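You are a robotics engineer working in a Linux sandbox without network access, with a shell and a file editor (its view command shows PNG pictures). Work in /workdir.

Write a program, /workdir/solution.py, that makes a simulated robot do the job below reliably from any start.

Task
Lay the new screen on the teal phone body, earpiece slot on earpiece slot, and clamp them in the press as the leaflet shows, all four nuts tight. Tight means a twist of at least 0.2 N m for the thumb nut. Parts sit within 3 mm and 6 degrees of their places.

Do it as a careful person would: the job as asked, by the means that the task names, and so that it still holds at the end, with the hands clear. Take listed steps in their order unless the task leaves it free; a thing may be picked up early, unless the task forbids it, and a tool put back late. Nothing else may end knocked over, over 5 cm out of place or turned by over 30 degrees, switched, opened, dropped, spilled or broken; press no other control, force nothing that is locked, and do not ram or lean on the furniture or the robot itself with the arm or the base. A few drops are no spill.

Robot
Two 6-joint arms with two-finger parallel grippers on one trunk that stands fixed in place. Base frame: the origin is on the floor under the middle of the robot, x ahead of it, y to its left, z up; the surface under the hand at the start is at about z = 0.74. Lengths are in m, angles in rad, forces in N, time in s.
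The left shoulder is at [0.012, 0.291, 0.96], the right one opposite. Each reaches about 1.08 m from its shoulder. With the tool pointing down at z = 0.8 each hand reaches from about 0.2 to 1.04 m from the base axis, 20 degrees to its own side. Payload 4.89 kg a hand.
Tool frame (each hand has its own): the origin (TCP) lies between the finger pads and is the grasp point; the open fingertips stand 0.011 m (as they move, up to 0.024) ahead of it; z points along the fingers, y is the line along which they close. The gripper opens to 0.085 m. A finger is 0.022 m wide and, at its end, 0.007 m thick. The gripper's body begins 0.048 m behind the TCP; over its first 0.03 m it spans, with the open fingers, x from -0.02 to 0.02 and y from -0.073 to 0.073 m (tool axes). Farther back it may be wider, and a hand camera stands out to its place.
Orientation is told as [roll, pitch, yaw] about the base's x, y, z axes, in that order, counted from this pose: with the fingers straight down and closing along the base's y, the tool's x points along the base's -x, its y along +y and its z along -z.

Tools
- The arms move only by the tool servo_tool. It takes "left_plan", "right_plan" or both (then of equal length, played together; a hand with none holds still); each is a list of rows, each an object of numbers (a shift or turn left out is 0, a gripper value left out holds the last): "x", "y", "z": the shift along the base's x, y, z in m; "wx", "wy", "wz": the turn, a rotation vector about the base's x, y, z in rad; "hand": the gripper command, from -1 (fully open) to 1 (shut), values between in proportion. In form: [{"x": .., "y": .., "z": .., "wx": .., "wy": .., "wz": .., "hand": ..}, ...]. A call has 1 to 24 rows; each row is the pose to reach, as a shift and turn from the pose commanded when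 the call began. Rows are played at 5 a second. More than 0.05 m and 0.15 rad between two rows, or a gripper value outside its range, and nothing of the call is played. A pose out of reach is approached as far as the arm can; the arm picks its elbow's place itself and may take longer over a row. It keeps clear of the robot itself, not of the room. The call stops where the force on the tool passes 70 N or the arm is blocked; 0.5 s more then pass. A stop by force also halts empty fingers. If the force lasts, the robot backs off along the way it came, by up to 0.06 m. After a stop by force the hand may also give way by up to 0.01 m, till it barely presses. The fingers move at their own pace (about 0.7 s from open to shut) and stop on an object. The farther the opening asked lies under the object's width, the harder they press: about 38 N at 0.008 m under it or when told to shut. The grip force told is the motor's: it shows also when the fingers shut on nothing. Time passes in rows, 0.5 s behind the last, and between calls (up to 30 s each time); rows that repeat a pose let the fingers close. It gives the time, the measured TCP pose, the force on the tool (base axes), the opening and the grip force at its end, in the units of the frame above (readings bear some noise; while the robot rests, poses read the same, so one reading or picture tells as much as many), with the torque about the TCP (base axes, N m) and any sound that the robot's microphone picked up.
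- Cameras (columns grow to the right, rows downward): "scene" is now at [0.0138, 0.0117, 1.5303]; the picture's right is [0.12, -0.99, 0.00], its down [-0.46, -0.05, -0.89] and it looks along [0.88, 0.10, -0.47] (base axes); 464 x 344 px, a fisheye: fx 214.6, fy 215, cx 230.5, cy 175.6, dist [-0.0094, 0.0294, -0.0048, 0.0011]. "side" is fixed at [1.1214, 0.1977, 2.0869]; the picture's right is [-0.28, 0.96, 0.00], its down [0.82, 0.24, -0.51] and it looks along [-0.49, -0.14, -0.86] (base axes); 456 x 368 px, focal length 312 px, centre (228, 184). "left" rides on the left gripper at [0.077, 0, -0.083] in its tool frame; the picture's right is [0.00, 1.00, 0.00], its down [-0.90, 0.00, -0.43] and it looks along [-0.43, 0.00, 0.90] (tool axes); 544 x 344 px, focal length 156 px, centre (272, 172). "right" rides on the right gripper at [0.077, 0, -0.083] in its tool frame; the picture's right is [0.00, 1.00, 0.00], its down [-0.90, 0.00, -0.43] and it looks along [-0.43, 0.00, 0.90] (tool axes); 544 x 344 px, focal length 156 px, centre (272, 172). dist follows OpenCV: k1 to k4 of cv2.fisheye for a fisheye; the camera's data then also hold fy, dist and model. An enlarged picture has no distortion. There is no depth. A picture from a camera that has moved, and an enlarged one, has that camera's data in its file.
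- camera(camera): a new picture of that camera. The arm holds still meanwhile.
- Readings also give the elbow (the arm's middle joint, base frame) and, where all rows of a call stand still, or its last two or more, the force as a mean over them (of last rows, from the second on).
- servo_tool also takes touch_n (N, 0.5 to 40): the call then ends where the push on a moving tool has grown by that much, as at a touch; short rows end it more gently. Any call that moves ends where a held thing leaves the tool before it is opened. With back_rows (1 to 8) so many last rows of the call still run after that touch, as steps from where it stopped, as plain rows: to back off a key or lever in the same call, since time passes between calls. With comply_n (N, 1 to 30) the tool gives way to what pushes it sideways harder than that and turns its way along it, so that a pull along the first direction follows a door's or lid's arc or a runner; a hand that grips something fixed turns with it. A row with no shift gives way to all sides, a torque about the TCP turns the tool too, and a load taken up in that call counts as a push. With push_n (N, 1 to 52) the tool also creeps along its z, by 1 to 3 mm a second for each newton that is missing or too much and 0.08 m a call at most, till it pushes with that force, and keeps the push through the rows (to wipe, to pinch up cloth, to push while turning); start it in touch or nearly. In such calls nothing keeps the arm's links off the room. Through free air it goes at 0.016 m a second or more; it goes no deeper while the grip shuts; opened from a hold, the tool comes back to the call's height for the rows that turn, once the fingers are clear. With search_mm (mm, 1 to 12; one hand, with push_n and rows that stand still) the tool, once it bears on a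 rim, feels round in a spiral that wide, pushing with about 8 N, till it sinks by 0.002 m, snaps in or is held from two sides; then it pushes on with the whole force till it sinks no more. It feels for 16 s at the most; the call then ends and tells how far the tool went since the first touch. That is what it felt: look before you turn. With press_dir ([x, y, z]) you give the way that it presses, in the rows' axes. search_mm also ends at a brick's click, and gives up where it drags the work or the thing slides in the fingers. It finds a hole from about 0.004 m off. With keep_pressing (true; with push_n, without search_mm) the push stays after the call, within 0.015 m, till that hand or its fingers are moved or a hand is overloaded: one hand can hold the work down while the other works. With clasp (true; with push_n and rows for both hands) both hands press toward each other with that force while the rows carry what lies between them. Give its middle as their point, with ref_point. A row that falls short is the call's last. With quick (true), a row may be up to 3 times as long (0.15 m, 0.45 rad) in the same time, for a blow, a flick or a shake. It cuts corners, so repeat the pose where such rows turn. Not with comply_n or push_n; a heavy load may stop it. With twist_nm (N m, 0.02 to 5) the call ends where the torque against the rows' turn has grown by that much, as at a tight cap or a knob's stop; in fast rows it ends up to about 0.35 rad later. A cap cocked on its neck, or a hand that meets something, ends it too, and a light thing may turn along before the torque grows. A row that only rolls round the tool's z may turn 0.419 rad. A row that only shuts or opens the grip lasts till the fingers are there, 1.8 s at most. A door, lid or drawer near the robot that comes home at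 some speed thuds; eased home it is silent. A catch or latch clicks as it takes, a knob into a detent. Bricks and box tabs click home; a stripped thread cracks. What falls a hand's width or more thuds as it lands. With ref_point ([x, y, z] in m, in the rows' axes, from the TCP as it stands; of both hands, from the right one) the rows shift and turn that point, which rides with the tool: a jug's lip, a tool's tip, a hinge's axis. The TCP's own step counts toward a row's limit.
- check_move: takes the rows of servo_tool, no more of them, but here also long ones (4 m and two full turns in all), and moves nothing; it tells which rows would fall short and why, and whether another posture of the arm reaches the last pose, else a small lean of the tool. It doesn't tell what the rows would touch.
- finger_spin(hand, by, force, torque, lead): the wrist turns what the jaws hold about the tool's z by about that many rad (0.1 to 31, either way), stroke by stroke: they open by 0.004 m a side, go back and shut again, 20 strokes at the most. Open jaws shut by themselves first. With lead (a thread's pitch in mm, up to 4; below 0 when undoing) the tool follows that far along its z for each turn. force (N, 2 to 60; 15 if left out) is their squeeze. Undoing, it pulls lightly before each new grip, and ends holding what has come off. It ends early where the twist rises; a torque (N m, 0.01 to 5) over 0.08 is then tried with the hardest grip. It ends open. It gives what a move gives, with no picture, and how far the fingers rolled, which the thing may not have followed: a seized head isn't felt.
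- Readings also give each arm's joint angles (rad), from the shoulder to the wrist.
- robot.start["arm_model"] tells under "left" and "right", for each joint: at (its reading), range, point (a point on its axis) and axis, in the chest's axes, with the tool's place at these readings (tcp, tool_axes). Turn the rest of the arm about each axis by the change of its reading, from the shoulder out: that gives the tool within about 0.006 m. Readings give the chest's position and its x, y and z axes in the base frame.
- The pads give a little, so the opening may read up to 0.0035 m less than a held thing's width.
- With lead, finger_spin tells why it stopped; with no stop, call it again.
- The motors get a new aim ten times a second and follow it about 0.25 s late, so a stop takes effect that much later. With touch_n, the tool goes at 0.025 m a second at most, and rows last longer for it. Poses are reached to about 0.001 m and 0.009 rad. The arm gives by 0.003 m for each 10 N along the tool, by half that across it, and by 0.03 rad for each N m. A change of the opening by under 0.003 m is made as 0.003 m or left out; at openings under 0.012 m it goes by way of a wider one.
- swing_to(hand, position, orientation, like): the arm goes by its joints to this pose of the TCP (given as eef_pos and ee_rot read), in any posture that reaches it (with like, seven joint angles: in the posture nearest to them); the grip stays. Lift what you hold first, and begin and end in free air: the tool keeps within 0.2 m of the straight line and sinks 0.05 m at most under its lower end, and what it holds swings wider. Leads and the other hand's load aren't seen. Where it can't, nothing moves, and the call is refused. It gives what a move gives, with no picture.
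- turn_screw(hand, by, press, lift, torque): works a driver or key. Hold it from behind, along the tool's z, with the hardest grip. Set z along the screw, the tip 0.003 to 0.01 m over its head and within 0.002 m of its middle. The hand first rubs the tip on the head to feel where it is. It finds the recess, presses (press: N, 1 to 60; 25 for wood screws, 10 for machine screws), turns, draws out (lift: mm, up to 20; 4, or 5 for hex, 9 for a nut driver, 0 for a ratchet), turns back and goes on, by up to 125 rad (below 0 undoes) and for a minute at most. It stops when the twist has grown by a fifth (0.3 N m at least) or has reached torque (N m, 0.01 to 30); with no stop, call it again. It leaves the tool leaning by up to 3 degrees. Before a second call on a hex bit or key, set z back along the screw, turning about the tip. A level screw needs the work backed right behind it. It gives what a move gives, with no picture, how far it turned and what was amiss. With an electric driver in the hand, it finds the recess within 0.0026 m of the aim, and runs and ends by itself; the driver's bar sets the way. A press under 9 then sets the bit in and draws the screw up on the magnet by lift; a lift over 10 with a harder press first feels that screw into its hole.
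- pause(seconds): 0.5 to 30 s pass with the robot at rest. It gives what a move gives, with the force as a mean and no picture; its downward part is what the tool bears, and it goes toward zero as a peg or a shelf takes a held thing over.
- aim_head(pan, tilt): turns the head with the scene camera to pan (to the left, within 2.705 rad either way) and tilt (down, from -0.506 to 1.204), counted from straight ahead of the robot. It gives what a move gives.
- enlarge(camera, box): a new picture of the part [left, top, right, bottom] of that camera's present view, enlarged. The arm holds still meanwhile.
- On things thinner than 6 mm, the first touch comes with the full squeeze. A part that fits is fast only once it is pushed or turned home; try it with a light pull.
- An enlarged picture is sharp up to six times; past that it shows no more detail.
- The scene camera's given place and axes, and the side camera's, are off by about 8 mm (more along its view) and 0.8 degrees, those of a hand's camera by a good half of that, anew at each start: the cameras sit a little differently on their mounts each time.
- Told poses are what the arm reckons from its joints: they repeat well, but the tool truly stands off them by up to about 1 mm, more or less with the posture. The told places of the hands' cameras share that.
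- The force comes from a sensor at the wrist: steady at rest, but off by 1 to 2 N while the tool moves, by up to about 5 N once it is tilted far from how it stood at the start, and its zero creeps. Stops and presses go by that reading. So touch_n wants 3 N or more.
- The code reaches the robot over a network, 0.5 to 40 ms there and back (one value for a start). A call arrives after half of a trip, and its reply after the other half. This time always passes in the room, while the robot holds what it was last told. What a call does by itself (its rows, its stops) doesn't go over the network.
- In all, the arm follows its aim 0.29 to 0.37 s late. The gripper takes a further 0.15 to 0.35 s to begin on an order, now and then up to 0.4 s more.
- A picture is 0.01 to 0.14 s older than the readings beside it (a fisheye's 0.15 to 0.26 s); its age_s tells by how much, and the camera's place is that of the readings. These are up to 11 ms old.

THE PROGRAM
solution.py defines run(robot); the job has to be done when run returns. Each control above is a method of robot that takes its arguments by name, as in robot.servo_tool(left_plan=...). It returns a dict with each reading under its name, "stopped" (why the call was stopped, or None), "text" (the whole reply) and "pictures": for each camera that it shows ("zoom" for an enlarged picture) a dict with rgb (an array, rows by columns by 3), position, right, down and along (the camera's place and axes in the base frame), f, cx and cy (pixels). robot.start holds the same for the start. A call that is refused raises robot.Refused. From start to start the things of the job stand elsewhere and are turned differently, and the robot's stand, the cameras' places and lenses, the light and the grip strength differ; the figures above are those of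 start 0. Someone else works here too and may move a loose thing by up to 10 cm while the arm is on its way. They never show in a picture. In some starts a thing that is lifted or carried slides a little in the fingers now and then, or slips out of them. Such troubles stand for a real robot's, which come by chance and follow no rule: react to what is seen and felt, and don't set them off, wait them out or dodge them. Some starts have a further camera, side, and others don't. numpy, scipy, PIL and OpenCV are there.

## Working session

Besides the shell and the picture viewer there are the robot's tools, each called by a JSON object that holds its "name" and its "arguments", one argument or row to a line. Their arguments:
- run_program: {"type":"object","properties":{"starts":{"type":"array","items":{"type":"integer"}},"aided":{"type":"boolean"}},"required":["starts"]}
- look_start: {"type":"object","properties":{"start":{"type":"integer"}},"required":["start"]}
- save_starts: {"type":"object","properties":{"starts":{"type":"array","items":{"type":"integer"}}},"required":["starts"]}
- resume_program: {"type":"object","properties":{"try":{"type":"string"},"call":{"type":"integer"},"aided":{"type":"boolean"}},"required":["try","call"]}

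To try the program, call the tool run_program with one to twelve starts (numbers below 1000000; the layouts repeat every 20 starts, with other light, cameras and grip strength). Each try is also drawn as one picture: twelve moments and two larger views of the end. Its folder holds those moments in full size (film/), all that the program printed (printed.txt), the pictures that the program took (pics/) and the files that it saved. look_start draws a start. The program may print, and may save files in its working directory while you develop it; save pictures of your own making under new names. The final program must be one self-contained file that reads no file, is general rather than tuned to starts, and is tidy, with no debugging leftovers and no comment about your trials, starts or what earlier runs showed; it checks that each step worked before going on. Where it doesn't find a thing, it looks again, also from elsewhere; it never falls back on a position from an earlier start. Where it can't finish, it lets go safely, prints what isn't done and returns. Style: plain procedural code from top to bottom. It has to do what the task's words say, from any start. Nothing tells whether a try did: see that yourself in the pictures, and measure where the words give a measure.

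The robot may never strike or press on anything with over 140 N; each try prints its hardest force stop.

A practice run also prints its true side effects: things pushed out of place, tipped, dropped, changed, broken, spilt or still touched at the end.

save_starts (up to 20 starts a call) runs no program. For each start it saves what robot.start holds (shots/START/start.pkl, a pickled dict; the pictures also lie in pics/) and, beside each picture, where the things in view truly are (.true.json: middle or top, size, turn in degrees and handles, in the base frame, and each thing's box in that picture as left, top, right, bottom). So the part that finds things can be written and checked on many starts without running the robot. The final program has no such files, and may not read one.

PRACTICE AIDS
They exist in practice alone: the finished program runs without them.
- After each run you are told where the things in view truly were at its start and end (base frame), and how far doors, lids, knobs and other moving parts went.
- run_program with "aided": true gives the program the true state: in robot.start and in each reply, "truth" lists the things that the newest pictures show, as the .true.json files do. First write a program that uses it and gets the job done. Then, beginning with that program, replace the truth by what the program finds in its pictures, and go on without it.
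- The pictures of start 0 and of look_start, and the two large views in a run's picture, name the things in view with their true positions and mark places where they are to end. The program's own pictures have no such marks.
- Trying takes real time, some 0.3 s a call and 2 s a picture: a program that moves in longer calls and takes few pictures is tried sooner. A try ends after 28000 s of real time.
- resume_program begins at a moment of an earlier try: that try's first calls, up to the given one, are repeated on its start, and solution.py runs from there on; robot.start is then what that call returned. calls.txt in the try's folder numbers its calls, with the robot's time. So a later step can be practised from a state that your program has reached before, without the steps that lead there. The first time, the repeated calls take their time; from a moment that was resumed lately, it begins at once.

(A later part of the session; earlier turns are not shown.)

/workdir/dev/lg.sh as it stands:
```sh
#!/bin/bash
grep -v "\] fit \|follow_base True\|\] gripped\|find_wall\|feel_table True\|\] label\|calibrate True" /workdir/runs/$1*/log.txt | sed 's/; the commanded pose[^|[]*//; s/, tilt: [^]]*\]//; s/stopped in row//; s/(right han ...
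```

{"name": "run_program", "arguments": {
  "starts": [60,61,62,63,65,67,68,69],
  "aided": true
}}

```text
start 60: the program ran to its end; ended at 207 s after 135 calls; force stops 0; side effects: none; picture: runs/021_start60/film.png
truly, at the start (base frame, m): press base middle [0.85, -0.183, 0.766], turned -82.0 degrees; silicone bed middle [0.74, 0.017, 0.758], turned -86.0 degrees; bare phone body middle [0.83, 0.024, 0.76], turned -86.0 degrees; new screen middle [0.92, 0.031, 0.757], turned -86.0 degrees; soft pad middle [0.81, -0.379, 0.758], turned -93.0 degrees; pressure plate middle [0.9, -0.385, 0.759], turned -93.0 degrees; clamp bar middle [0.656, -0.36, 0.744], turned 170.0 degrees; clamp bar middle [0.717, -0.416, 0.744], turned 7.0 degrees; stop sleeve middle [0.713, -0.121, 0.751], turned -172.0 degrees; stop sleeve middle [0.656, -0.13, 0.751], turned -125.0 degrees; stop sleeve middle [0.679, -0.252, 0.751], turned 78.0 degrees; stop sleeve middle [0.959, -0.087, 0.751], turned -86.0 degrees; thumb nut middle [0.653, -0.032, 0.747], turned -108.0 degrees; thumb nut middle [0.998, -0.219, 0.747], turned 161.0 degrees; thumb nut middle [0.699, -0.168, 0.747], turned -17.0 degrees; thumb nut middle [0.736, -0.244, 0.747], turned -5.0 degrees
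truly, at the end (base frame, m): press base middle [0.85, -0.183, 0.766], turned -82.0 degrees; silicone bed middle [0.789, -0.092, 0.754], turned -153.0 degrees; bare phone body middle [0.83, 0.025, 0.76], turned -86.0 degrees; new screen middle [0.92, 0.031, 0.757], turned -86.0 degrees; soft pad middle [0.81, -0.379, 0.758], turned -93.0 degrees; pressure plate middle [0.9, -0.385, 0.759], turned -93.0 degrees; clamp bar middle [0.656, -0.36, 0.744], turned 170.0 degrees; clamp bar middle [0.717, -0.416, 0.744], turned 7.0 degrees; stop sleeve middle [0.713, -0.121, 0.751], turned -172.0 degrees; stop sleeve middle [0.656, -0.13, 0.751], turned -125.0 degrees; stop sleeve middle [0.679, -0.252, 0.751], turned 78.0 degrees; stop sleeve middle [0.959, -0.087, 0.751], turned -86.0 degrees; thumb nut middle [0.653, -0.032, 0.747], turned -108.0 degrees; thumb nut middle [0.998, -0.219, 0.747], turned 161.0 degrees; thumb nut middle [0.699, -0.168, 0.747], turned -17.0 degrees; thumb nut middle [0.736, -0.244, 0.747], turned -5.0 degrees
TROUBLE the bed is not in its place
Not done: the bed is not in its place. Still to be fitted: bed, body, screen, pad, plate, sleeve, bar, nut.

start 61: the program ran to its end; ended at 409 s after 271 calls; force stops 0; side effects: none; picture: runs/021_start61/film.png
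truly, at the start (base frame, m): press base middle [0.724, -0.182, 0.766], turned -97.0 degrees; silicone bed middle [0.66, 0.008, 0.758], turned -93.0 degrees; bare phone body middle [0.75, 0.004, 0.76], turned -93.0 degrees; new screen middle [0.84, -0.001, 0.757], turned -93.0 degrees; soft pad middle [0.759, -0.409, 0.758], turned -93.0 degrees; pressure plate middle [0.849, -0.414, 0.759], turned -93.0 degrees; clamp bar middle [0.679, -0.463, 0.744], turned -3.0 degrees; clamp bar middle [0.557, -0.367, 0.744], turned 13.0 degrees; stop sleeve middle [0.576, 0.017, 0.751], turned 122.0 degrees; stop sleeve middle [0.616, -0.387, 0.751], turned 171.0 degrees; stop sleeve middle [0.625, -0.109, 0.751], turned -7.0 degrees; stop sleeve middle [0.852, -0.281, 0.751], turned -28.0 degrees; thumb nut middle [0.583, -0.091, 0.747], turned -2.0 degrees; thumb nut middle [0.661, -0.32, 0.747], turned -177.0 degrees; thumb nut middle [0.604, -0.151, 0.747], turned 74.0 degrees; thumb nut middle [0.592, -0.265, 0.747], turned -4.0 degrees
truly, at the end (base frame, m): press base middle [0.724, -0.182, 0.766], turned -97.0 degrees; silicone bed middle [0.724, -0.181, 0.756], turned -97.0 degrees; bare phone body middle [0.724, -0.181, 0.762], turned -97.0 degrees; new screen middle [0.724, -0.181, 0.765], turned -96.0 degrees; soft pad middle [0.724, -0.181, 0.768], turned -97.0 degrees; pressure plate middle [0.725, -0.181, 0.773], turned -97.0 degrees; clamp bar middle [0.679, -0.463, 0.744], turned -3.0 degrees; clamp bar middle [0.557, -0.367, 0.744], turned 13.0 degrees; stop sleeve middle [0.576, 0.017, 0.751], turned 122.0 degrees; stop sleeve middle [0.616, -0.387, 0.751], turned 171.0 degrees; stop sleeve middle [0.625, -0.109, 0.751], turned -7.0 degrees; stop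 sleeve middle [0.852, -0.281, 0.751], turned -28.0 degrees; thumb nut middle [0.583, -0.091, 0.747], turned -2.0 degrees; thumb nut middle [0.661, -0.32, 0.747], turned -177.0 degrees; thumb nut middle [0.604, -0.151, 0.747], turned 74.0 degrees; thumb nut middle [0.592, -0.265, 0.747], turned -4.0 degrees
Done: the screen is clamped and all four nuts are tight.

start 62: the program ran to its end; ended at 527 s after 351 calls; force stops 0; side effects: none; picture: runs/021_start62/film.png
truly, at the start (base frame, m): press base middle [0.661, -0.185, 0.766], turned -89.0 degrees; silicone bed middle [0.562, 0.029, 0.758], turned -92.0 degrees; bare phone body middle [0.652, 0.026, 0.76], turned -92.0 degrees; new screen middle [0.742, 0.024, 0.757], turned -92.0 degrees; soft pad middle [0.648, -0.405, 0.758], turned -90.0 degrees; pressure plate middle [0.738, -0.405, 0.759], turned -90.0 degrees; clamp bar middle [0.57, -0.408, 0.744], turned -1.0 degrees; clamp bar middle [0.489, -0.411, 0.744], turned -2.0 degrees; stop sleeve middle [0.567, -0.325, 0.751], turned -179.0 degrees; stop sleeve middle [0.493, -0.002, 0.751], turned -34.0 degrees; stop sleeve middle [0.475, -0.316, 0.751], turned 122.0 degrees; stop sleeve middle [0.445, 0.011, 0.751], turned 171.0 degrees; thumb nut middle [0.763, -0.175, 0.747], turned -85.0 degrees; thumb nut middle [0.556, -0.241, 0.747], turned -7.0 degrees; thumb nut middle [0.438, -0.224, 0.747], turned 45.0 degrees; thumb nut middle [0.531, -0.171, 0.747], turned -99.0 degrees
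truly, at the end (base frame, m): press base middle [0.661, -0.185, 0.766], turned -89.0 degrees; silicone bed middle [0.662, -0.185, 0.756], turned -89.0 degrees; bare phone body middle [0.662, -0.184, 0.762], turned -89.0 degrees; new screen middle [0.662, -0.185, 0.765], turned -89.0 degrees; soft pad middle [0.661, -0.184, 0.768], turned 91.0 degrees; pressure plate middle [0.716, -0.33, 0.753], turned -14.0 degrees; clamp bar middle [0.57, -0.408, 0.744], turned -1.0 degrees; clamp bar middle [0.489, -0.411, 0.744], turned -2.0 degrees; stop sleeve middle [0.567, -0.325, 0.751], turned -179.0 degrees; stop sleeve middle [0.493, -0.002, 0.751], turned -34.0 degrees; stop sleeve middle [0.475, -0.316, 0.751], turned 122.0 degrees; stop sleeve middle [0.445, 0.011, 0.751], turned 171.0 degrees; thumb nut middle [0.763, -0.175, 0.747], turned -85.0 degrees; thumb nut middle [0.556, -0.241, 0.747], turned -7.0 degrees; thumb nut middle [0.438, -0.224, 0.747], turned 45.0 degrees; thumb nut middle [0.531, -0.171, 0.747], turned -99.0 degrees
TROUBLE the plate is not in its place
Not done: the plate is not in its place. Still to be fitted: plate, sleeve, bar, nut.

start 63: the program ran to its end; ended at 218 s after 141 calls; force stops 0; side effects: none; picture: runs/021_start63/film.png
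truly, at the start (base frame, m): press base middle [0.803, -0.284, 0.766], turned 177.0 degrees; silicone bed middle [0.615, -0.077, 0.758], turned -92.0 degrees; bare phone body middle [0.705, -0.08, 0.76], turned -92.0 degrees; new screen middle [0.795, -0.082, 0.757], turned -92.0 degrees; soft pad middle [0.71, -0.475, 0.758], turned -90.0 degrees; pressure plate middle [0.8, -0.475, 0.759], turned -90.0 degrees; clamp bar middle [0.615, -0.637, 0.744], turned -80.0 degrees; clamp bar middle [0.625, -0.503, 0.744], turned 166.0 degrees; stop sleeve middle [0.876, -0.104, 0.751], turned 146.0 degrees; stop sleeve middle [0.639, -0.357, 0.751], turned -5.0 degrees; stop sleeve middle [0.884, -0.448, 0.751], turned 0.0 degrees; stop sleeve middle [0.641, -0.195, 0.751], turned -57.0 degrees; thumb nut middle [0.627, -0.307, 0.747], turned -104.0 degrees; thumb nut middle [0.541, -0.216, 0.747], turned 27.0 degrees; thumb nut middle [0.562, -0.341, 0.747], turned -71.0 degrees; thumb nut middle [0.539, -0.058, 0.747], turned -51.0 degrees
truly, at the end (base frame, m): press base middle [0.803, -0.284, 0.766], turned 177.0 degrees; silicone bed middle [0.705, -0.17, 0.756], turned -163.0 degrees; bare phone body middle [0.707, -0.083, 0.76], turned -89.0 degrees; new screen middle [0.797, -0.084, 0.757], turned -90.0 degrees; soft pad middle [0.71, -0.475, 0.758], turned -90.0 degrees; pressure plate middle [0.8, -0.475, 0.759], turned -90.0 degrees; clamp bar middle [0.615, -0.637, 0.744], turned -80.0 degrees; clamp bar middle [0.625, -0.503, 0.744], turned 166.0 degrees; stop sleeve middle [0.876, -0.104, 0.751], turned 146.0 degrees; stop sleeve middle [0.639, -0.357, 0.751], turned -5.0 degrees; stop sleeve middle [0.884, -0.448, 0.751], turned 0.0 degrees;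 stop sleeve middle [0.621, -0.167, 0.751], turned -74.0 degrees; thumb nut middle [0.627, -0.307, 0.747], turned -104.0 degrees; thumb nut middle [0.541, -0.216, 0.747], turned 27.0 degrees; thumb nut middle [0.562, -0.341, 0.747], turned -71.0 degrees; thumb nut middle [0.539, -0.058, 0.747], turned -51.0 degrees
TROUBLE the bed is not in its place
Not done: the bed is not in its place. Still to be fitted: bed, body, screen, pad, plate, sleeve, bar, nut.

start 65: the program ran to its end; ended at 371 s after 216 calls; force stops 0; side effects: none; picture: runs/021_start65/film.png
truly, at the start (base frame, m): press base middle [0.711, -0.278, 0.766], turned -97.0 degrees; silicone bed middle [0.563, -0.091, 0.758], turned -87.0 degrees; bare phone body middle [0.652, -0.087, 0.76], turned -87.0 degrees; new screen middle [0.742, -0.082, 0.757], turned -87.0 degrees; soft pad middle [0.677, -0.484, 0.758], turned -97.0 degrees; pressure plate middle [0.767, -0.496, 0.759], turned -97.0 degrees; clamp bar middle [0.525, -0.444, 0.744], turned 53.0 degrees; clamp bar middle [0.544, -0.6, 0.744], turned 44.0 degrees; stop sleeve middle [0.848, -0.211, 0.751], turned -84.0 degrees; stop sleeve middle [0.513, -0.345, 0.751], turned -122.0 degrees; stop sleeve middle [0.477, -0.163, 0.751], turned 69.0 degrees; stop sleeve middle [0.618, -0.197, 0.751], turned -79.0 degrees; thumb nut middle [0.844, -0.158, 0.747], turned -45.0 degrees; thumb nut middle [0.497, -0.282, 0.747], turned 39.0 degrees; thumb nut middle [0.593, -0.291, 0.747], turned 119.0 degrees; thumb nut middle [0.485, -0.034, 0.747], turned -102.0 degrees
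truly, at the end (base frame, m): press base middle [0.711, -0.278, 0.766], turned -97.0 degrees; silicone bed middle [0.711, -0.279, 0.756], turned -97.0 degrees; bare phone body middle [0.691, -0.177, 0.777], turned -90.0 degrees; new screen middle [0.745, -0.081, 0.757], turned -84.0 degrees; soft pad middle [0.677, -0.484, 0.758], turned -97.0 degrees; pressure plate middle [0.767, -0.496, 0.759], turned -97.0 degrees; clamp bar middle [0.525, -0.444, 0.744], turned 53.0 degrees; clamp bar middle [0.544, -0.6, 0.744], turned 44.0 degrees; stop sleeve middle [0.848, -0.211, 0.751], turned -84.0 degrees; stop sleeve middle [0.513, -0.345, 0.751], turned -122.0 degrees; stop sleeve middle [0.477, -0.163, 0.751], turned 69.0 degrees; stop sleeve middle [0.618, -0.198, 0.751], turned -79.0 degrees; thumb nut middle [0.844, -0.158, 0.747], turned -45.0 degrees; thumb nut middle [0.497, -0.282, 0.747], turned 39.0 degrees; thumb nut middle [0.593, -0.291, 0.747], turned 119.0 degrees; thumb nut middle [0.485, -0.034, 0.747], turned -102.0 degrees
TROUBLE the body is not in its place
Not done: the body is not in its place. Still to be fitted: body, screen, pad, plate, sleeve, bar, nut.

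start 67: the program ran to its end; ended at 491 s after 331 calls; force stops 0; side effects: none; picture: runs/021_start67/film.png
truly, at the start (base frame, m): press base middle [0.752, -0.169, 0.766], turned -89.0 degrees; silicone bed middle [0.645, 0.028, 0.758], turned -95.0 degrees; bare phone body middle [0.735, 0.02, 0.76], turned -95.0 degrees; new screen middle [0.824, 0.013, 0.757], turned -95.0 degrees; soft pad middle [0.712, -0.38, 0.758], turned -90.0 degrees; pressure plate middle [0.802, -0.38, 0.759], turned -90.0 degrees; clamp bar middle [0.568, -0.419, 0.744], turned 11.0 degrees; clamp bar middle [0.644, -0.44, 0.744], turned -177.0 degrees; stop sleeve middle [0.658, -0.277, 0.751], turned -76.0 degrees; stop sleeve middle [0.883, -0.211, 0.751], turned -151.0 degrees; stop sleeve middle [0.589, -0.305, 0.751], turned 46.0 degrees; stop sleeve middle [0.87, -0.399, 0.751], turned 129.0 degrees; thumb nut middle [0.565, 0.043, 0.747], turned -38.0 degrees; thumb nut middle [0.552, -0.062, 0.747], turned -10.0 degrees; thumb nut middle [0.531, -0.31, 0.747], turned 156.0 degrees; thumb nut middle [0.573, -0.204, 0.747], turned -19.0 degrees
truly, at the end (base frame, m): press base middle [0.752, -0.169, 0.766], turned -89.0 degrees; silicone bed middle [0.752, -0.169, 0.756], turned -89.0 degrees; bare phone body middle [0.752, -0.168, 0.762], turned -89.0 degrees; new screen middle [0.753, -0.169, 0.766], turned -89.0 degrees; soft pad middle [0.752, -0.169, 0.769], turned 91.0 degrees; pressure plate middle [0.747, -0.249, 0.771], turned 51.0 degrees; clamp bar middle [0.568, -0.419, 0.744], turned 11.0 degrees; clamp bar middle [0.644, -0.44, 0.744], turned -177.0 degrees; stop sleeve middle [0.658, -0.277, 0.751], turned -76.0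 degrees; stop sleeve middle [0.883, -0.211, 0.751], turned -151.0 degrees; stop sleeve middle [0.589, -0.305, 0.751], turned 46.0 degrees; stop sleeve middle [0.87, -0.399, 0.751], turned 129.0 degrees; thumb nut middle [0.565, 0.043, 0.747], turned -38.0 degrees; thumb nut middle [0.552, -0.062, 0.747], turned -10.0 degrees; thumb nut middle [0.531, -0.31, 0.747], turned 156.0 degrees; thumb nut middle [0.573, -0.204, 0.747], turned -19.0 degrees
TROUBLE the plate is not in its place
Not done: the plate is not in its place. Still to be fitted: plate, sleeve, bar, nut.

start 68: the program ran to its end; ended at 421 s after 259 calls; force stops 0; side effects: none; picture: runs/021_start68/film.png
truly, at the start (base frame, m): press base middle [0.73, -0.164, 0.766], turned -97.0 degrees; silicone bed middle [0.57, 0.015, 0.758], turned -90.0 degrees; bare phone body middle [0.66, 0.015, 0.76], turned -90.0 degrees; new screen middle [0.75, 0.015, 0.757], turned -90.0 degrees; soft pad middle [0.659, -0.387, 0.758], turned -91.0 degrees; pressure plate middle [0.749, -0.388, 0.759], turned -91.0 degrees; clamp bar middle [0.556, -0.492, 0.744], turned -40.0 degrees; clamp bar middle [0.83, -0.36, 0.744], turned -3.0 degrees; stop sleeve middle [0.695, 0.135, 0.751], turned -3.0 degrees; stop sleeve middle [0.825, -0.054, 0.751], turned 179.0 degrees; stop sleeve middle [0.596, -0.262, 0.751], turned -96.0 degrees; stop sleeve middle [0.594, -0.148, 0.751], turned -98.0 degrees; thumb nut middle [0.571, -0.197, 0.747], turned -106.0 degrees; thumb nut middle [0.517, -0.3, 0.747], turned 97.0 degrees; thumb nut middle [0.613, -0.095, 0.747], turned -158.0 degrees; thumb nut middle [0.495, 0.012, 0.747], turned 123.0 degrees
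truly, at the end (base frame, m): press base middle [0.73, -0.164, 0.766], turned -97.0 degrees; silicone bed middle [0.73, -0.165, 0.756], turned -97.0 degrees; bare phone body middle [0.71, -0.101, 0.778], turned -74.0 degrees; new screen middle [0.75, 0.015, 0.757], turned -90.0 degrees; soft pad middle [0.659, -0.387, 0.758], turned -91.0 degrees; pressure plate middle [0.749, -0.388, 0.759], turned -91.0 degrees; clamp bar middle [0.556, -0.492, 0.744], turned -40.0 degrees; clamp bar middle [0.83, -0.36, 0.744], turned -3.0 degrees; stop sleeve middle [0.695, 0.135, 0.751], turned -3.0 degrees; stop sleeve middle [0.825, -0.054, 0.751], turned 179.0 degrees; stop sleeve middle [0.596, -0.262, 0.751], turned -96.0 degrees; stop sleeve middle [0.594, -0.148, 0.751], turned -98.0 degrees; thumb nut middle [0.571, -0.197, 0.747], turned -106.0 degrees; thumb nut middle [0.517, -0.3, 0.747], turned 97.0 degrees; thumb nut middle [0.613, -0.095, 0.747], turned -158.0 degrees; thumb nut middle [0.495, 0.012, 0.747], turned 123.0 degrees
TROUBLE the body is not in its place
Not done: the body is not in its place. Still to be fitted: body, screen, pad, plate, sleeve, bar, nut.

start 69: the program ran to its end; ended at 233 s after 134 calls; force stops 0; side effects: none; picture: runs/021_start69/film.png
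truly, at the start (base frame, m): press base middle [0.746, -0.169, 0.766], turned -88.0 degrees; silicone bed middle [0.618, 0.033, 0.758], turned -89.0 degrees; bare phone body middle [0.708, 0.034, 0.76], turned -89.0 degrees; new screen middle [0.798, 0.035, 0.757], turned -89.0 degrees; soft pad middle [0.745, -0.416, 0.758], turned -68.0 degrees; pressure plate middle [0.829, -0.382, 0.759], turned -68.0 degrees; clamp bar middle [0.562, -0.406, 0.744], turned 1.0 degrees; clamp bar middle [0.61, -0.398, 0.744], turned 6.0 degrees; stop sleeve middle [0.836, -0.076, 0.751], turned -56.0 degrees; stop sleeve middle [0.558, -0.246, 0.751], turned 74.0 degrees; stop sleeve middle [0.653, -0.343, 0.751], turned 116.0 degrees; stop sleeve middle [0.54, 0.06, 0.751], turned 164.0 degrees; thumb nut middle [0.628, -0.241, 0.747], turned 143.0 degrees; thumb nut middle [0.608, -0.154, 0.747], turned -102.0 degrees; thumb nut middle [0.883, -0.134, 0.747], turned 96.0 degrees; thumb nut middle [0.532, -0.318, 0.747], turned -122.0 degrees
truly, at the end (base frame, m): press base middle [0.746, -0.169, 0.766], turned -88.0 degrees; silicone bed middle [0.675, -0.091, 0.754], turned -100.0 degrees; bare phone body middle [0.708, 0.034, 0.76], turned -89.0 degrees; new screen middle [0.798, 0.035, 0.757], turned -89.0 degrees; soft pad middle [0.745, -0.416, 0.758], turned -68.0 degrees; pressure plate middle [0.829, -0.382, 0.759], turned -68.0 degrees; clamp bar middle [0.562, -0.406, 0.744], turned 1.0 degrees; clamp bar middle [0.61, -0.398, 0.744], turned 6.0 degrees; stop sleeve middle [0.836, -0.076, 0.751], turned -56.0 degrees; stop sleeve middle [0.558, -0.246, 0.751], turned 74.0 degrees; stop sleeve middle [0.653, -0.343, 0.751], turned 116.0 degrees; stop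 sleeve middle [0.54, 0.06, 0.751], turned 164.0 degrees; thumb nut middle [0.628, -0.241, 0.747], turned 143.0 degrees; thumb nut middle [0.608, -0.154, 0.747], turned -102.0 degrees; thumb nut middle [0.883, -0.134, 0.747], turned 96.0 degrees; thumb nut middle [0.532, -0.318, 0.747], turned -122.0 degrees
TROUBLE the bed is not in its place
Not done: the bed is not in its place. Still to be fitted: bed, body, screen, pad, plate, sleeve, bar, nut.
```

```bash
cd /workdir; for s in 60 62 63 65 67 68 69; do echo == $s; dev/lg.sh 021_start$s 190 | sed 's/np.float64//g' | grep -v "slide\|PLACED\| off \|SOUND" | sed 's/ pad[0-9].* sle[-0-9,]*//; s/ bar[0-9].* sle[-0-9,]*//; s/| w.*//' | tac | sed '/INJECT/q' | tac | head -24; done
```

```text
== 60
[44 t76] INJECT DROP bed 13 25 [ 0.8159 -0.1185  0.8355] 
[45 t76] TRUTH [([(0.789), (-0.092), (0.754)], -152.0, 8)] 
[57 t87] survey bed788,-93 bod830,27 scr920,33 |
[61 t98] locate bed True 1.0 [-8.  0. 28.] [789.7 -92.8 753. ] vs truth [ 0.5 -0.6  1. ] tilt 8 
[61 t98] plan bed [ 0.  0. 28.] [0.7395 0.0177 0.7564] 
[63 t104] blocked 0.0043 
[68 t109] locate bed True 1.0 [-8.  0. 28.] [789.7 -92.7 753. ] vs truth [ 0.6 -0.5  1. ] tilt 8 
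[68 t109] plan bed [ 0.  0. 28.] [0.7395 0.0177 0.7564] 
[70 t115] blocked 0.0045 
[75 t119] locate bed True 0.9292 [-8.  0. 28.] [789.4 -92.7 753.6] vs truth [ 0.3 -0.5  1.6] tilt 8 
[75 t119] plan bed [ 0.  0. 28.] [0.7395 0.0177 0.7564] 
[77 t125] blocked 0.0041 
[82 t129] locate bed True 0.8542 [-8. -0. 28.] [789.3 -92.6 753.4] vs truth [ 0.1 -0.4  1.4] tilt 8 
[82 t129] plan bed [ 0. -0. 28.] [0.7395 0.0177 0.7564] 
[84 t135] blocked 0.0036 
[89 t139] locate bed True 1.0 [-8.  0. 28.] [789.8 -92.7 753.1] vs truth [ 0.6 -0.4  1.1] tilt 8 
[89 t139] plan bed [ 0.  0. 28.] [0.7395 0.0177 0.7564] 
[91 t145] blocked 0.0043 
[96 t149] locate bed True 0.9875 [-8.  0. 28.] [789.5 -92.7 753.2] vs truth [ 0.4 -0.5  1.1] tilt 8 
[96 t149] plan bed [ 0.  0. 28.] [0.7395 0.0177 0.7564] 
[98 t154] blocked 0.0045 
[103 t159] locate bed True 1.0 [-8.  0. 28.] [789.4 -92.6 753. ] vs truth [ 0.3 -0.4  1. ] tilt 8 
[103 t159] plan bed [ 0.  0. 28.] [0.7395 0.0177 0.7564] 
[105 t165] blocked 0.0044 
== 62
[253 t383] INJECT DROP plate 9 26 [ 0.7    -0.295   0.8366] 
[254 t383] TRUTH [([(0.714), (-0.334), (0.753)], -16.0, 13)] 
[266 t396] survey pla713,-332 
[270 t406] locate plate True 1.0 [ 12.   4. 164.] [ 713.9 -335.6  750.7] vs truth [-0.1 -0.9  0.7] tilt 13 
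[270 t406] plan plate [  0.  -4. -16.] [0.5624 0.028  0.7556] 
[275 t416] STOP servo_tool  3 : the held thing left the tool[0.7129, -0.3349, 0.8107] 
[275 t416] lifted plate 
[287 t429] survey pla716,-329 
[291 t437] locate plate True 0.8958 [ 13.   3. 166.] [ 716.  -331.7  749.7] vs truth [ 0.  -1.  -0.4] tilt 14 
[291 t437] plan plate [  0.  -3. -14.] [0.5624 0.028  0.7556] 
[293 t444] blocked 0.003 
[298 t448] locate plate True 1.0 [ 13.   3. 166.] [ 715.8 -331.6  750. ] vs truth [-0.3 -0.9 -0.1] tilt 14 
[298 t448] plan plate [  0.  -3. -14.] [0.5624 0.028  0.7556] 
[300 t453] blocked 0.0028 
[305 t458] locate plate True 0.9708 [ 13.   3. 166.] [ 716.  -331.8  749.7] vs truth [-0.  -1.1 -0.4] tilt 14 
[305 t458] plan plate [  0.  -3. -14.] [0.5624 0.028  0.7556] 
[307 t464] blocked 0.0027 
[312 t468] locate plate True 0.9958 [ 13.   3. 166.] [ 716.1 -331.5  750. ] vs truth [ 0.1 -0.8 -0.1] tilt 14 
[312 t468] plan plate [ -0.  -3. -14.] [0.5624 0.028  0.7556] 
[314 t474] blocked 0.0026 
[319 t477] locate plate True 0.9958 [ 13.   3. 166.] [ 716.1 -331.6  749.8] vs truth [ 0.1 -1.  -0.2] tilt 14 
[319 t477] plan plate [  0.  -3. -14.] [0.5624 0.028  0.7556] 
[321 t483] blocked 0.0028 
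[326 t487] locate plate True 1.0 [ 13.   3. 166.] [ 715.9 -331.6  750.1] vs truth [-0.1 -0.9  0. ] tilt 14 
== 63
[44 t77] INJECT DROP bed 7 13 [ 0.7735 -0.2523  0.8341] 
[45 t77] TRUTH [([(0.698), (-0.166), (0.764)], -155.0, 27)] 
[57 t91] survey bed701,-164 bod704,-77 scr794,-83
[61 t103] locate bed True 1.0 [27.  5. 25.] [ 698.1 -165.2  762.6] vs truth [0.6 0.  0.4] tilt 27 
[61 t103] plan bed [ 0.  5. 25.] [ 0.6139 -0.0771  0.7563] 
[63 t108] blocked 0.0132 
[68 t113] locate bed True 0.9792 [27.  5. 25.] [ 698.4 -165.3  762.3] vs truth [-0.1 -0.1  0.1] tilt 27 
[68 t113] plan bed [ 0.  5. 25.] [ 0.6139 -0.0771  0.7563] 
[70 t118] blocked 0.0135 
[75 t124] locate bed True 0.9958 [27.  5. 25.] [ 698.4 -165.2  762.9] vs truth [-0.1  0.1  0.7] tilt 27 
[75 t124] plan bed [ 0.  5. 25.] [ 0.6139 -0.0771  0.7563] 
[77 t129] blocked 0.013 
[82 t133] locate bed True 0.9125 [27.  5. 25.] [ 698.3 -165.5  762.8] vs truth [-0.2 -0.3  0.6] tilt 27 
[82 t133] plan bed [ 0.  5. 25.] [ 0.6139 -0.0771  0.7563] 
[84 t138] blocked 0.013 
[89 t142] locate bed True 1.0 [27.  5. 25.] [ 698.8 -165.5  762.8] vs truth [ 0.3 -0.2  0.6] tilt 27 
[89 t142] plan bed [ 0.  5. 25.] [ 0.6139 -0.0771  0.7563] 
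[91 t147] blocked 0.0131 
[96 t152] locate bed True 1.0 [27.  5. 25.] [ 699.1 -165.2  762.1] vs truth [ 0.6  0.  -0.1] tilt 27 
[96 t152] plan bed [ 0.  5. 25.] [ 0.6139 -0.0771  0.7563] 
[98 t157] blocked 0.0136 
[103 t161] locate bed True 1.0 [27.  4. 25.] [ 699.1 -165.6  762.1] vs truth [ 0.6 -0.4 -0.1] tilt 27 
[103 t161] plan bed [-0.  4. 25.] [ 0.6139 -0.0771  0.7563] 
[105 t166] blocked 0.0137 
== 65
[103 t160] INJECT DROP body 3 5 [ 0.7108 -0.2771  0.8342] 
[104 t160] TRUTH [([(0.692), (-0.176), (0.777)], -92.0, 38)] 
[116 t172] survey bod692,-179 scr746,-80 
[120 t184] locate body True 0.6536 [-37.  -9. -92.] [ 688.9 -176.7  773.9] vs truth [-1.  -0.4 -0.3] tilt 38 
[120 t184] plan body [ 0.  9. 88.] [ 0.6531 -0.0831  0.7556] 
[123 t196] missed body 
[129 t204] locate body True 0.9187 [-37.  -8. -92.] [ 688.7 -176.4  773.7] vs truth [-1.2 -0.1 -0.6] tilt 38 
[129 t204] plan body [ 0.  8. 88.] [ 0.6531 -0.0831  0.7556] 
[132 t212] missed body 
[138 t220] locate body True 0.8765 [-37.  -8. -92.] [ 688.7 -176.6  773.3] vs truth [-1.2 -0.3 -1. ] tilt 38 
[138 t220] plan body [ 0.  8. 88.] [ 0.6531 -0.0831  0.7556] 
[141 t230] missed body 
[147 t238] locate body True 0.8825 [-37.  -9. -92.] [ 688.7 -176.1  773.2] vs truth [-1.2  0.3 -1. ] tilt 38 
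[147 t238] plan body [ 0.  9. 88.] [ 0.6531 -0.0831  0.7556] 
[150 t247] missed body 
[156 t254] locate body True 0.9066 [-38.  -8. -92.] [ 688.6 -176.6  773.5] vs truth [-1.2 -0.2 -0.7] tilt 38 
[156 t254] plan body [-0.  8. 88.] [ 0.6531 -0.0831  0.7556] 
[159 t263] missed body 
[165 t271] locate body True 0.8946 [-38.  -9. -92.] [ 688.6 -175.9  773.3] vs truth [-1.2  0.5 -0.9] tilt 38 
[165 t271] plan body [-0.  9. 88.] [ 0.6531 -0.0831  0.7556] 
[168 t280] missed body 
[174 t287] locate body True 0.8584 [-38.  -8. -91.] [ 688.5 -176.5  773. ] vs truth [-1.3  0.8 -1.3] tilt 38 
[174 t287] plan body [ 0.  8. 89.] [ 0.6531 -0.0831  0.7556] 
[177 t298] missed body 
== 67
[230 t344] INJECT DROP plate 21 26 [ 0.7634 -0.2172  0.8348] 
[231 t344] TRUTH [([(0.748), (-0.249), (0.771)], 51.0, 26)] 
[243 t355] survey pla745,-253 
[247 t365] locate plate True 0.8458 [  4. -25.  51.] [ 748.2 -247.6  769.2] vs truth [-0.5  0.3  1. ] tilt 26 
[247 t365] plan plate [  0. -25.  51.] [0.6437 0.0265 0.7563] 
[249 t373] blocked 0.0041 
[255 t379] locate plate True 0.8708 [  4. -26.  51.] [ 747.9 -247.9  769.5] vs truth [ 0.2 -0.   1.2] tilt 26 
[255 t379] plan plate [  0. -26.  51.] [0.6437 0.0265 0.7563] 
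[257 t385] blocked 0.0051 
[263 t390] locate plate True 0.875 [  4. -25.  51.] [ 748.  -248.   769.2] vs truth [ 0.3 -0.1  0.9] tilt 26 
[263 t390] plan plate [  0. -25.  51.] [0.6437 0.0265 0.7563] 
[265 t397] blocked 0.0056 
[271 t402] locate plate True 0.9 [  4. -25.  50.] [ 748.4 -247.5  769. ] vs truth [0.7 0.4 0.7] tilt 26 
[271 t402] plan plate [ -0. -25.  50.] [0.6437 0.0265 0.7563] 
[273 t408] blocked 0.006 
[279 t414] locate plate True 0.8583 [  4. -25.  51.] [ 748.  -247.8  769.2] vs truth [0.3 0.1 0.9] tilt 26 
[279 t414] plan plate [  0. -25.  51.] [0.6437 0.0265 0.7563] 
[281 t420] blocked 0.006 
[287 t425] locate plate True 0.8792 [  4. -25.  51.] [ 748.  -247.8  769.1] vs truth [0.4 0.1 0.8] tilt 26 
[287 t425] plan plate [  0. -25.  51.] [0.6437 0.0265 0.7563] 
[289 t431] blocked 0.0058 
[295 t436] locate plate True 0.9083 [  3. -25.  51.] [ 748.3 -247.2  769. ] vs truth [0.7 0.7 0.7] tilt 26 
[295 t436] plan plate [ -0. -25.  51.] [0.6437 0.0265 0.7563] 
[297 t442] blocked 0.0053 
== 68
[89 t142] INJECT DROP body 4 5 [ 0.7296 -0.1636  0.8342] 
[90 t142] TRUTH [([(0.71), (-0.101), (0.778)], -74.0, 41)] 
[102 t155] survey bod714,-105 scr751,16 
[107 t166] locate body False 0.4398 [-29.  -9. -74.] [ 706.4 -103.5  770.7] vs truth [-2.1 -1.5 -4.3] tilt 41 
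[117 t181] survey bod892,-333 scr751,15 
[121 t192] locate body False 0.0641 [ 23.   5. 153.] [ 940.1 -296.7  732.4] vs truth [ 230.5 -194.3  -42.4] tilt 41 
[131 t205] survey bod934,-198 scr751,15 
[135 t216] locate body False 0.0406 [-11.  -1. -37.] [ 938.6 -199.8  749.8] vs truth [229.  -98.2 -24.7] tilt 41 
[145 t227] survey bod907,-369 scr751,15 
[149 t238] locate body False 0.0492 [-23. -14.  26.] [ 908.3 -357.3  770.5] vs truth [ 197.  -255.4   -4.4] tilt 41 
[159 t250] survey bod937,-144 scr751,15 
[163 t261] locate body False 0.0659 [-24. -10. -36.] [ 951.3 -148.5  770. ] vs truth [241.7 -46.   -4.9] tilt 41 
[173 t275] survey bod922,-291 scr751,15 
[177 t286] locate body False 0.0573 [17.  3. 78.] [ 917.4 -286.1  758.5] vs truth [ 208.4 -185.1  -16.2] tilt 41 
[187 t300] survey bod721,201 scr751,15 
[191 t311] locate body False 0.1416 [-9. 11. 87.] [725.3 207.9 740.7] vs truth [ 14.8 309.6 -33.9] tilt 41 
[201 t326] survey bod765,-124 scr751,15 
[206 t337] locate body False 0.1279 [ 15. -13. -94.] [ 719.7 -101.5  773.6] vs truth [ 8.8  0.3 -1.1] tilt 41 
[216 t351] survey bod814,-375 scr751,15 
[220 t362] locate body False 0.0 [ -13.  -15. -178.] [ 825.4 -375.4  754.1] vs truth [ 116.3 -275.2  -20.6] tilt 41 
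[230 t375] survey bod673,216 scr751,15 
[234 t387] locate body False 0.1175 [10. 17. 39.] [672.  215.2 759.5] vs truth [-36.9 316.3 -15.2] tilt 41 
[244 t400] survey bod690,-118 scr751,15 
[249 t410] locate body False 0.0329 [-21.  16. -38.] [ 690.2 -118.   779.6] vs truth [-18.3 -16.5   4.8] tilt 41 
== 69
[43 t75] INJECT DROP bed 4 6 [ 0.7456 -0.1704  0.8324] 
[44 t75] TRUTH [([(0.675), (-0.091), (0.754)], -100.0, 12)] 
[56 t88] survey bed677,-89 bod707,34 scr797,34 | 
[60 t98] locate bed True 0.9625 [-13.  -3.  80.] [675.8 -91.2 752.3] vs truth [ 0.4 -0.2  0.3] tilt 12 
[60 t98] plan bed [ 0. -3. 80.] [0.6171 0.0311 0.7558] 
[62 t105] blocked 0.0074 
[67 t111] locate bed True 0.9625 [-12.  -3.  80.] [675.8 -91.3 752.4] vs truth [ 0.4 -0.3  0.3] tilt 12 
[67 t111] plan bed [-0. -3. 80.] [0.6171 0.0311 0.7558] 
[69 t118] blocked 0.0073 
[74 t124] locate bed True 0.9667 [-13.  -2.  80.] [675.8 -91.3 752.2] vs truth [ 0.4 -0.3  0.1] tilt 12 
[74 t124] plan bed [ 0. -2. 80.] [0.6171 0.0311 0.7558] 
[76 t130] blocked 0.0072 
[81 t136] locate bed True 0.875 [-12.  -3.  80.] [676.  -91.3 751.9] vs truth [ 0.6 -0.4 -0.1] tilt 12 
[81 t136] plan bed [ 0. -3. 80.] [0.6171 0.0311 0.7558] 
[83 t143] blocked 0.008 
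[88 t148] locate bed True 0.975 [-12.  -3.  80.] [676.  -91.3 752.1] vs truth [ 0.5 -0.3  0. ] tilt 12 
[88 t148] plan bed [ 0. -3. 80.] [0.6171 0.0311 0.7558] 
[90 t155] blocked 0.0079 
[95 t161] locate bed True 0.9708 [-12.  -3.  80.] [675.8 -91.4 752.2] vs truth [ 0.3 -0.4  0.2] tilt 11 
[95 t161] plan bed [ 0. -3. 80.] [0.6171 0.0311 0.7558] 
[97 t168] blocked 0.0072 
[102 t173] locate bed True 0.9375 [-12.  -3.  80.] [675.9 -91.5 752.1] vs truth [ 0.4 -0.5  0.1] tilt 11 
[102 t173] plan bed [ 0. -3. 80.] [0.6171 0.0311 0.7558] 
[104 t180] blocked 0.0078 
```

```bash
cd /workdir; for r in runs/0{05,06,07,08,09,1,20,21}*; do [ -f $r/calls.txt ] || continue; n=$(grep -c "lifted" $r/log.txt 2>/dev/null); echo "$r lifts $n"; grep -h -B2 "left the tool" $r/all.txt 2>/dev/null| cut -c1-170; grep -h "SOUND" $r/log.txt 2>/dev/null | cut -c1-120; done 2>/dev/null | grep -v "lifts $" | head -120
```

```text
runs/006_start22 lifts 0
runs/007_start22 lifts 0
runs/009_start22 lifts 0
runs/011_start26 lifts 2
82 servo_tool {'right_plan': 1} [0.7002, 0.0156, 0.7747] [-0.002, 0.002, 1.573] [0.3, -0.3, 0.1] 0.0685 0.2 None
83 servo_tool {'right_plan': 1} [0.6989, 0.0154, 0.7757] [0.005, -0.002, 1.564] [0.5, 0.2, 0.6] 0.0685 0.1 None
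84 servo_tool {'right_plan': 1} [0.6992, 0.0148, 0.775] [-0.001, -0.002, 1.564] [1.0, 0.1, 0.4] 0.0474 0.2 stopped in row 1 (right hand): the held thing left the tool; th
runs/012_start26 lifts 0
43 servo_tool {'right_plan': 17, 'touch_n': 4.0} [0.7011, 0.0171, 0.7749] [0.003, -0.002, 1.562] [0.6, 0.4, 0.0] 0.0659 0.0 None
44 servo_tool {'right_plan': 6} [0.7011, 0.0171, 0.7751] [0.003, -0.002, 1.562] [0.3, 0.3, 0.5] 0.0557 11.3 None
45 servo_tool {'right_plan': 1} [0.7009, 0.0172, 0.7772] [0.003, -0.002, 1.562] [0.1, 0.3, 0.1] 0.0496 0.5 stopped in row 1 (right hand): the held thing left the tool; th
--
51 servo_tool {'right_plan': 17, 'touch_n': 4.0} [0.6913, 0.0166, 0.7754] [-0.004, 0.003, 1.536] [1.0, 0.0, 0.2] 0.0656 0.0 None
52 servo_tool {'right_plan': 6} [0.6913, 0.0166, 0.7754] [-0.004, 0.003, 1.536] [0.9, 0.1, 0.1] 0.0557 11.4 None
53 servo_tool {'right_plan': 1} [0.6915, 0.0167, 0.7788] [-0.004, 0.003, 1.536] [0.6, -0.1, 0.6] 0.0496 0.3 stopped in row 1 (right hand): the held thing left the tool; t
--
67 servo_tool {'right_plan': 17, 'touch_n': 4.0} [0.6907, 0.0174, 0.7749] [0.005, 0.0, 1.553] [0.4, -0.7, 0.2] 0.0659 0.0 None
68 servo_tool {'right_plan': 3} [0.6907, 0.0173, 0.775] [0.004, 0.0, 1.553] [0.5, -0.7, 0.2] 0.0557 20.5 None
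69 servo_tool {'right_plan': 1} [0.691, 0.0176, 0.7792] [-0.004, 0.0, 1.554] [0.6, -0.7, 0.0] 0.0483 0.1 stopped in row 1 (right hand): the held thing left the tool; the 
runs/013_start26 lifts 9
runs/014_start26 lifts 0
runs/015_start26 lifts 12
runs/016_start26 lifts 0
runs/017_start26 lifts 0
runs/018_start26 lifts 0
runs/019_start29 lifts 10
194 servo_tool {'right_plan': 19, 'touch_n': 4.0} [0.6093, -0.3985, 0.7651] [-0.003, -0.004, -1.463] [0.1, 0.4, 0.2] 0.0299 0.0 None
195 servo_tool {'right_plan': 1} [0.6093, -0.3985, 0.765] [-0.003, -0.004, -1.463] [0.0, 0.2, 0.3] 0.018 31.5 None
197 servo_tool {'right_plan': 4} [0.6088, -0.3986, 0.8396] [-0.003, -0.004, -1.463] [0.3, 0.4, -0.2] 0.0101 0.1 stopped in row 4 (right hand): the held thing left the too
runs/019_start36 lifts 17
218 servo_tool {'right_plan': 19, 'touch_n': 4.0} [0.5121, -0.4835, 0.7656] [0.002, 0.0, 1.513] [0.1, 0.5, 0.5] 0.03 0.2 None
219 servo_tool {'right_plan': 1} [0.5121, -0.4835, 0.7658] [0.002, -0.001, 1.513] [0.4, 0.0, 0.5] 0.018 29.4 None
221 servo_tool {'right_plan': 4} [0.5119, -0.4831, 0.8411] [0.0, 0.0, 1.513] [-0.2, 0.2, -1.1] 0.01 0.1 stopped in row 4 (right hand): the held thing left the tool; the c
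runs/019_start42 lifts 15
312 servo_tool {'right_plan': 9, 'touch_n': 4.0} [0.6177, -0.1466, 0.8112] [0.002, 0.003, -0.003] [0.5, -0.1, -0.5] 0.0341 0.0 None
313 servo_tool {'right_plan': 1} [0.6176, -0.1466, 0.8112] [-0.002, 0.004, -0.002] [-0.2, 0.0, -0.7] 0.0248 23.2 None
315 servo_tool {'right_plan': 2} [0.6187, -0.1463, 0.8397] [-0.002, 0.006, -0.002] [-0.1, 1.0, -0.8] 0.0177 0.0 stopped in row 2 (right hand): the held thing left the too
--
320 servo_tool {'right_plan': 9, 'touch_n': 4.0} [0.6054, -0.1472, 0.8116] [0.001, 0.005, 0.004] [0.4, 0.6, -1.3] 0.0344 0.1 None
321 servo_tool {'right_plan': 1} [0.6054, -0.1472, 0.8116] [0.001, 0.005, 0.004] [0.3, 0.7, -1.2] 0.0239 16.9 None
323 servo_tool {'right_plan': 2} [0.606, -0.1468, 0.8405] [0.001, 0.005, 0.004] [0.5, 0.7, -0.4] 0.017 0.2 stopped in row 2 (right hand): the held thing left the tool; th
runs/019_start46 lifts 16
106 servo_tool {'right_plan': 1} [0.7053, -0.3715, 0.7748] [-0.003, 0.002, -1.251] [-0.5, 0.3, 0.6] 0.0588 33.4 None
108 servo_tool {'right_plan': 4} [0.705, -0.3717, 0.8395] [-0.005, 0.002, -1.251] [-0.1, 0.0, -1.3] 0.0588 32.8 None
109 servo_tool {'right_plan': 20} [0.6859, -0.3241, 0.8345] [-0.005, -0.002, -0.58] [0.2, 0.1, 0.1] 0.0483 0.0 stopped in row 6 (right hand): the held thing left the tool
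runs/020_start40 lifts 19
runs/020_start43 lifts 10
runs/020_start44 lifts 17
runs/020_start53 lifts 17
runs/020_start55 lifts 16
runs/020_start59 lifts 3
runs/021_start60 lifts 1
runs/021_start61 lifts 11
runs/021_start62 lifts 11
273 servo_tool {'right_plan': 1} [0.7133, -0.3352, 0.7634] [-0.002, -0.063, -0.277] [-0.5, 0.6, 5.2] 0.0719 1.0 None
274 servo_tool {'right_plan': 1} [0.7141, -0.3361, 0.7685] [0.009, -0.068, -0.276] [-2.1, -0.8, 15.1] 0.0539 12.5 None
275 servo_tool {'right_plan': 4} [0.7129, -0.3349, 0.8107] [0.002, -0.066, -0.275] [-0.3, 0.8, 0.7] 0.0504 0.0 stopped in row 3 (right hand): the held thing left the tool
runs/021_start63 lifts 1
runs/021_start65 lifts 3
runs/021_start67 lifts 9
runs/021_start68 lifts 3
runs/021_start69 lifts 1
```

```bash
cd /workdir; for s in 61 62 67 68; do echo == $s; dev/lg.sh 021_start$s 170 | sed 's/np.float64//g' | grep "TRUTH\|PLACED\|blocked\|missed\|left the\|False\|push" | sed 's/| w.*//' | head -24; done
```

```text
== 61
[45 t79] TRUTH [([(0.717), (-0.15), (0.771)], -105.0, 13)] 
[94 t155] PLACED bed 
[106 t171] TRUTH [([(0.766), (-0.023), (0.76)], -92.0, 0)] 
[140 t221] PLACED body 
[164 t251] PLACED screen 
[176 t268] TRUTH [([(0.751), (-0.359), (0.757)], -94.0, 14)] 
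[222 t342] PLACED pad 
[234 t359] TRUTH [([(0.845), (-0.412), (0.759)], -92.0, 0)] 
[270 t407] PLACED plate 
== 62
[44 t72] TRUTH [([(0.593), (-0.002), (0.756)], -90.0, 11)] 
[60 t97] push [ 0. 24. -1.] [-0.0002 -0.02  ] 
[69 t111] push [ 0. 24. -2.] [-0.0006 -0.02  ] 
[110 t174] PLACED bed 
[122 t191] TRUTH [([(0.653), (-0.013), (0.76)], -92.0, 0)] 
[157 t245] PLACED body 
[181 t274] PLACED screen 
[193 t294] TRUTH [([(0.655), (-0.235), (0.776)], 53.0, 6)] 
[242 t363] PLACED pad 
[254 t383] TRUTH [([(0.714), (-0.334), (0.753)], -16.0, 13)] 
[275 t416] STOP servo_tool  3 : the held thing left the tool[0.7129, -0.3349, 0.8107] 
[293 t444] blocked 0.003 
[300 t453] blocked 0.0028 
[307 t464] blocked 0.0027 
[314 t474] blocked 0.0026 
[321 t483] blocked 0.0028 
[328 t494] blocked 0.0024 
[335 t504] blocked 0.0026 
[342 t515] blocked 0.0025 
[349 t524] blocked 0.0029 
== 67
[44 t71] TRUTH [([(0.674), (-0.029), (0.762)], -91.0, 13)] 
[90 t144] PLACED bed 
[102 t160] TRUTH [([(0.741), (-0.037), (0.759)], -93.0, 2)] 
[138 t210] PLACED body 
[163 t246] missed screen 
[170 t253] PLACED screen 
[182 t272] TRUTH [([(0.714), (-0.362), (0.758)], -73.0, 0)] 
[218 t322] PLACED pad 
[231 t344] TRUTH [([(0.748), (-0.249), (0.771)], 51.0, 26)] 
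[249 t373] blocked 0.0041 
[257 t385] blocked 0.0051 
[265 t397] blocked 0.0056 
[273 t408] blocked 0.006 
[281 t420] blocked 0.006 
[289 t431] blocked 0.0058 
[297 t442] blocked 0.0053 
[305 t454] blocked 0.0049 
[313 t465] blocked 0.0054 
[321 t477] blocked 0.0055 
[329 t488] blocked 0.0064 
== 68
[44 t74] TRUTH [([(0.582), (0.002), (0.758)], -91.0, 0)] 
[78 t124] PLACED bed 
[90 t142] TRUTH [([(0.71), (-0.101), (0.778)], -74.0, 41)] 
[107 t166] locate body False 0.4398 [-29.  -9. -74.] [ 706.4 -103.5  770.7] vs truth [-2.1 -1.5 -4.3] tilt 41 
[121 t192] locate body False 0.0641 [ 23.   5. 153.] [ 940.1 -296.7  732.4] vs truth [ 230.5 -194.3  -42.4] tilt 41 
[135 t216] locate body False 0.0406 [-11.  -1. -37.] [ 938.6 -199.8  749.8] vs truth [229.  -98.2 -24.7] tilt 41 
[149 t238] locate body False 0.0492 [-23. -14.  26.] [ 908.3 -357.3  770.5] vs truth [ 197.  -255.4   -4.4] tilt 41 
[163 t261] locate body False 0.0659 [-24. -10. -36.] [ 951.3 -148.5  770. ] vs truth [241.7 -46.   -4.9] tilt 41 
[177 t286] locate body False 0.0573 [17.  3. 78.] [ 917.4 -286.1  758.5] vs truth [ 208.4 -185.1  -16.2] tilt 41 
[191 t311] locate body False 0.1416 [-9. 11. 87.] [725.3 207.9 740.7] vs truth [ 14.8 309.6 -33.9] tilt 41 
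[206 t337] locate body False 0.1279 [ 15. -13. -94.] [ 719.7 -101.5  773.6] vs truth [ 8.8  0.3 -1.1] tilt 41 
[220 t362] locate body False 0.0 [ -13.  -15. -178.] [ 825.4 -375.4  754.1] vs truth [ 116.3 -275.2  -20.6] tilt 41 
[234 t387] locate body False 0.1175 [10. 17. 39.] [672.  215.2 759.5] vs truth [-36.9 316.3 -15.2] tilt 41 
[249 t410] locate body False 0.0329 [-21.  16. -38.] [ 690.2 -118.   779.6] vs truth [-18.3 -16.5   4.8] tilt 41 
```

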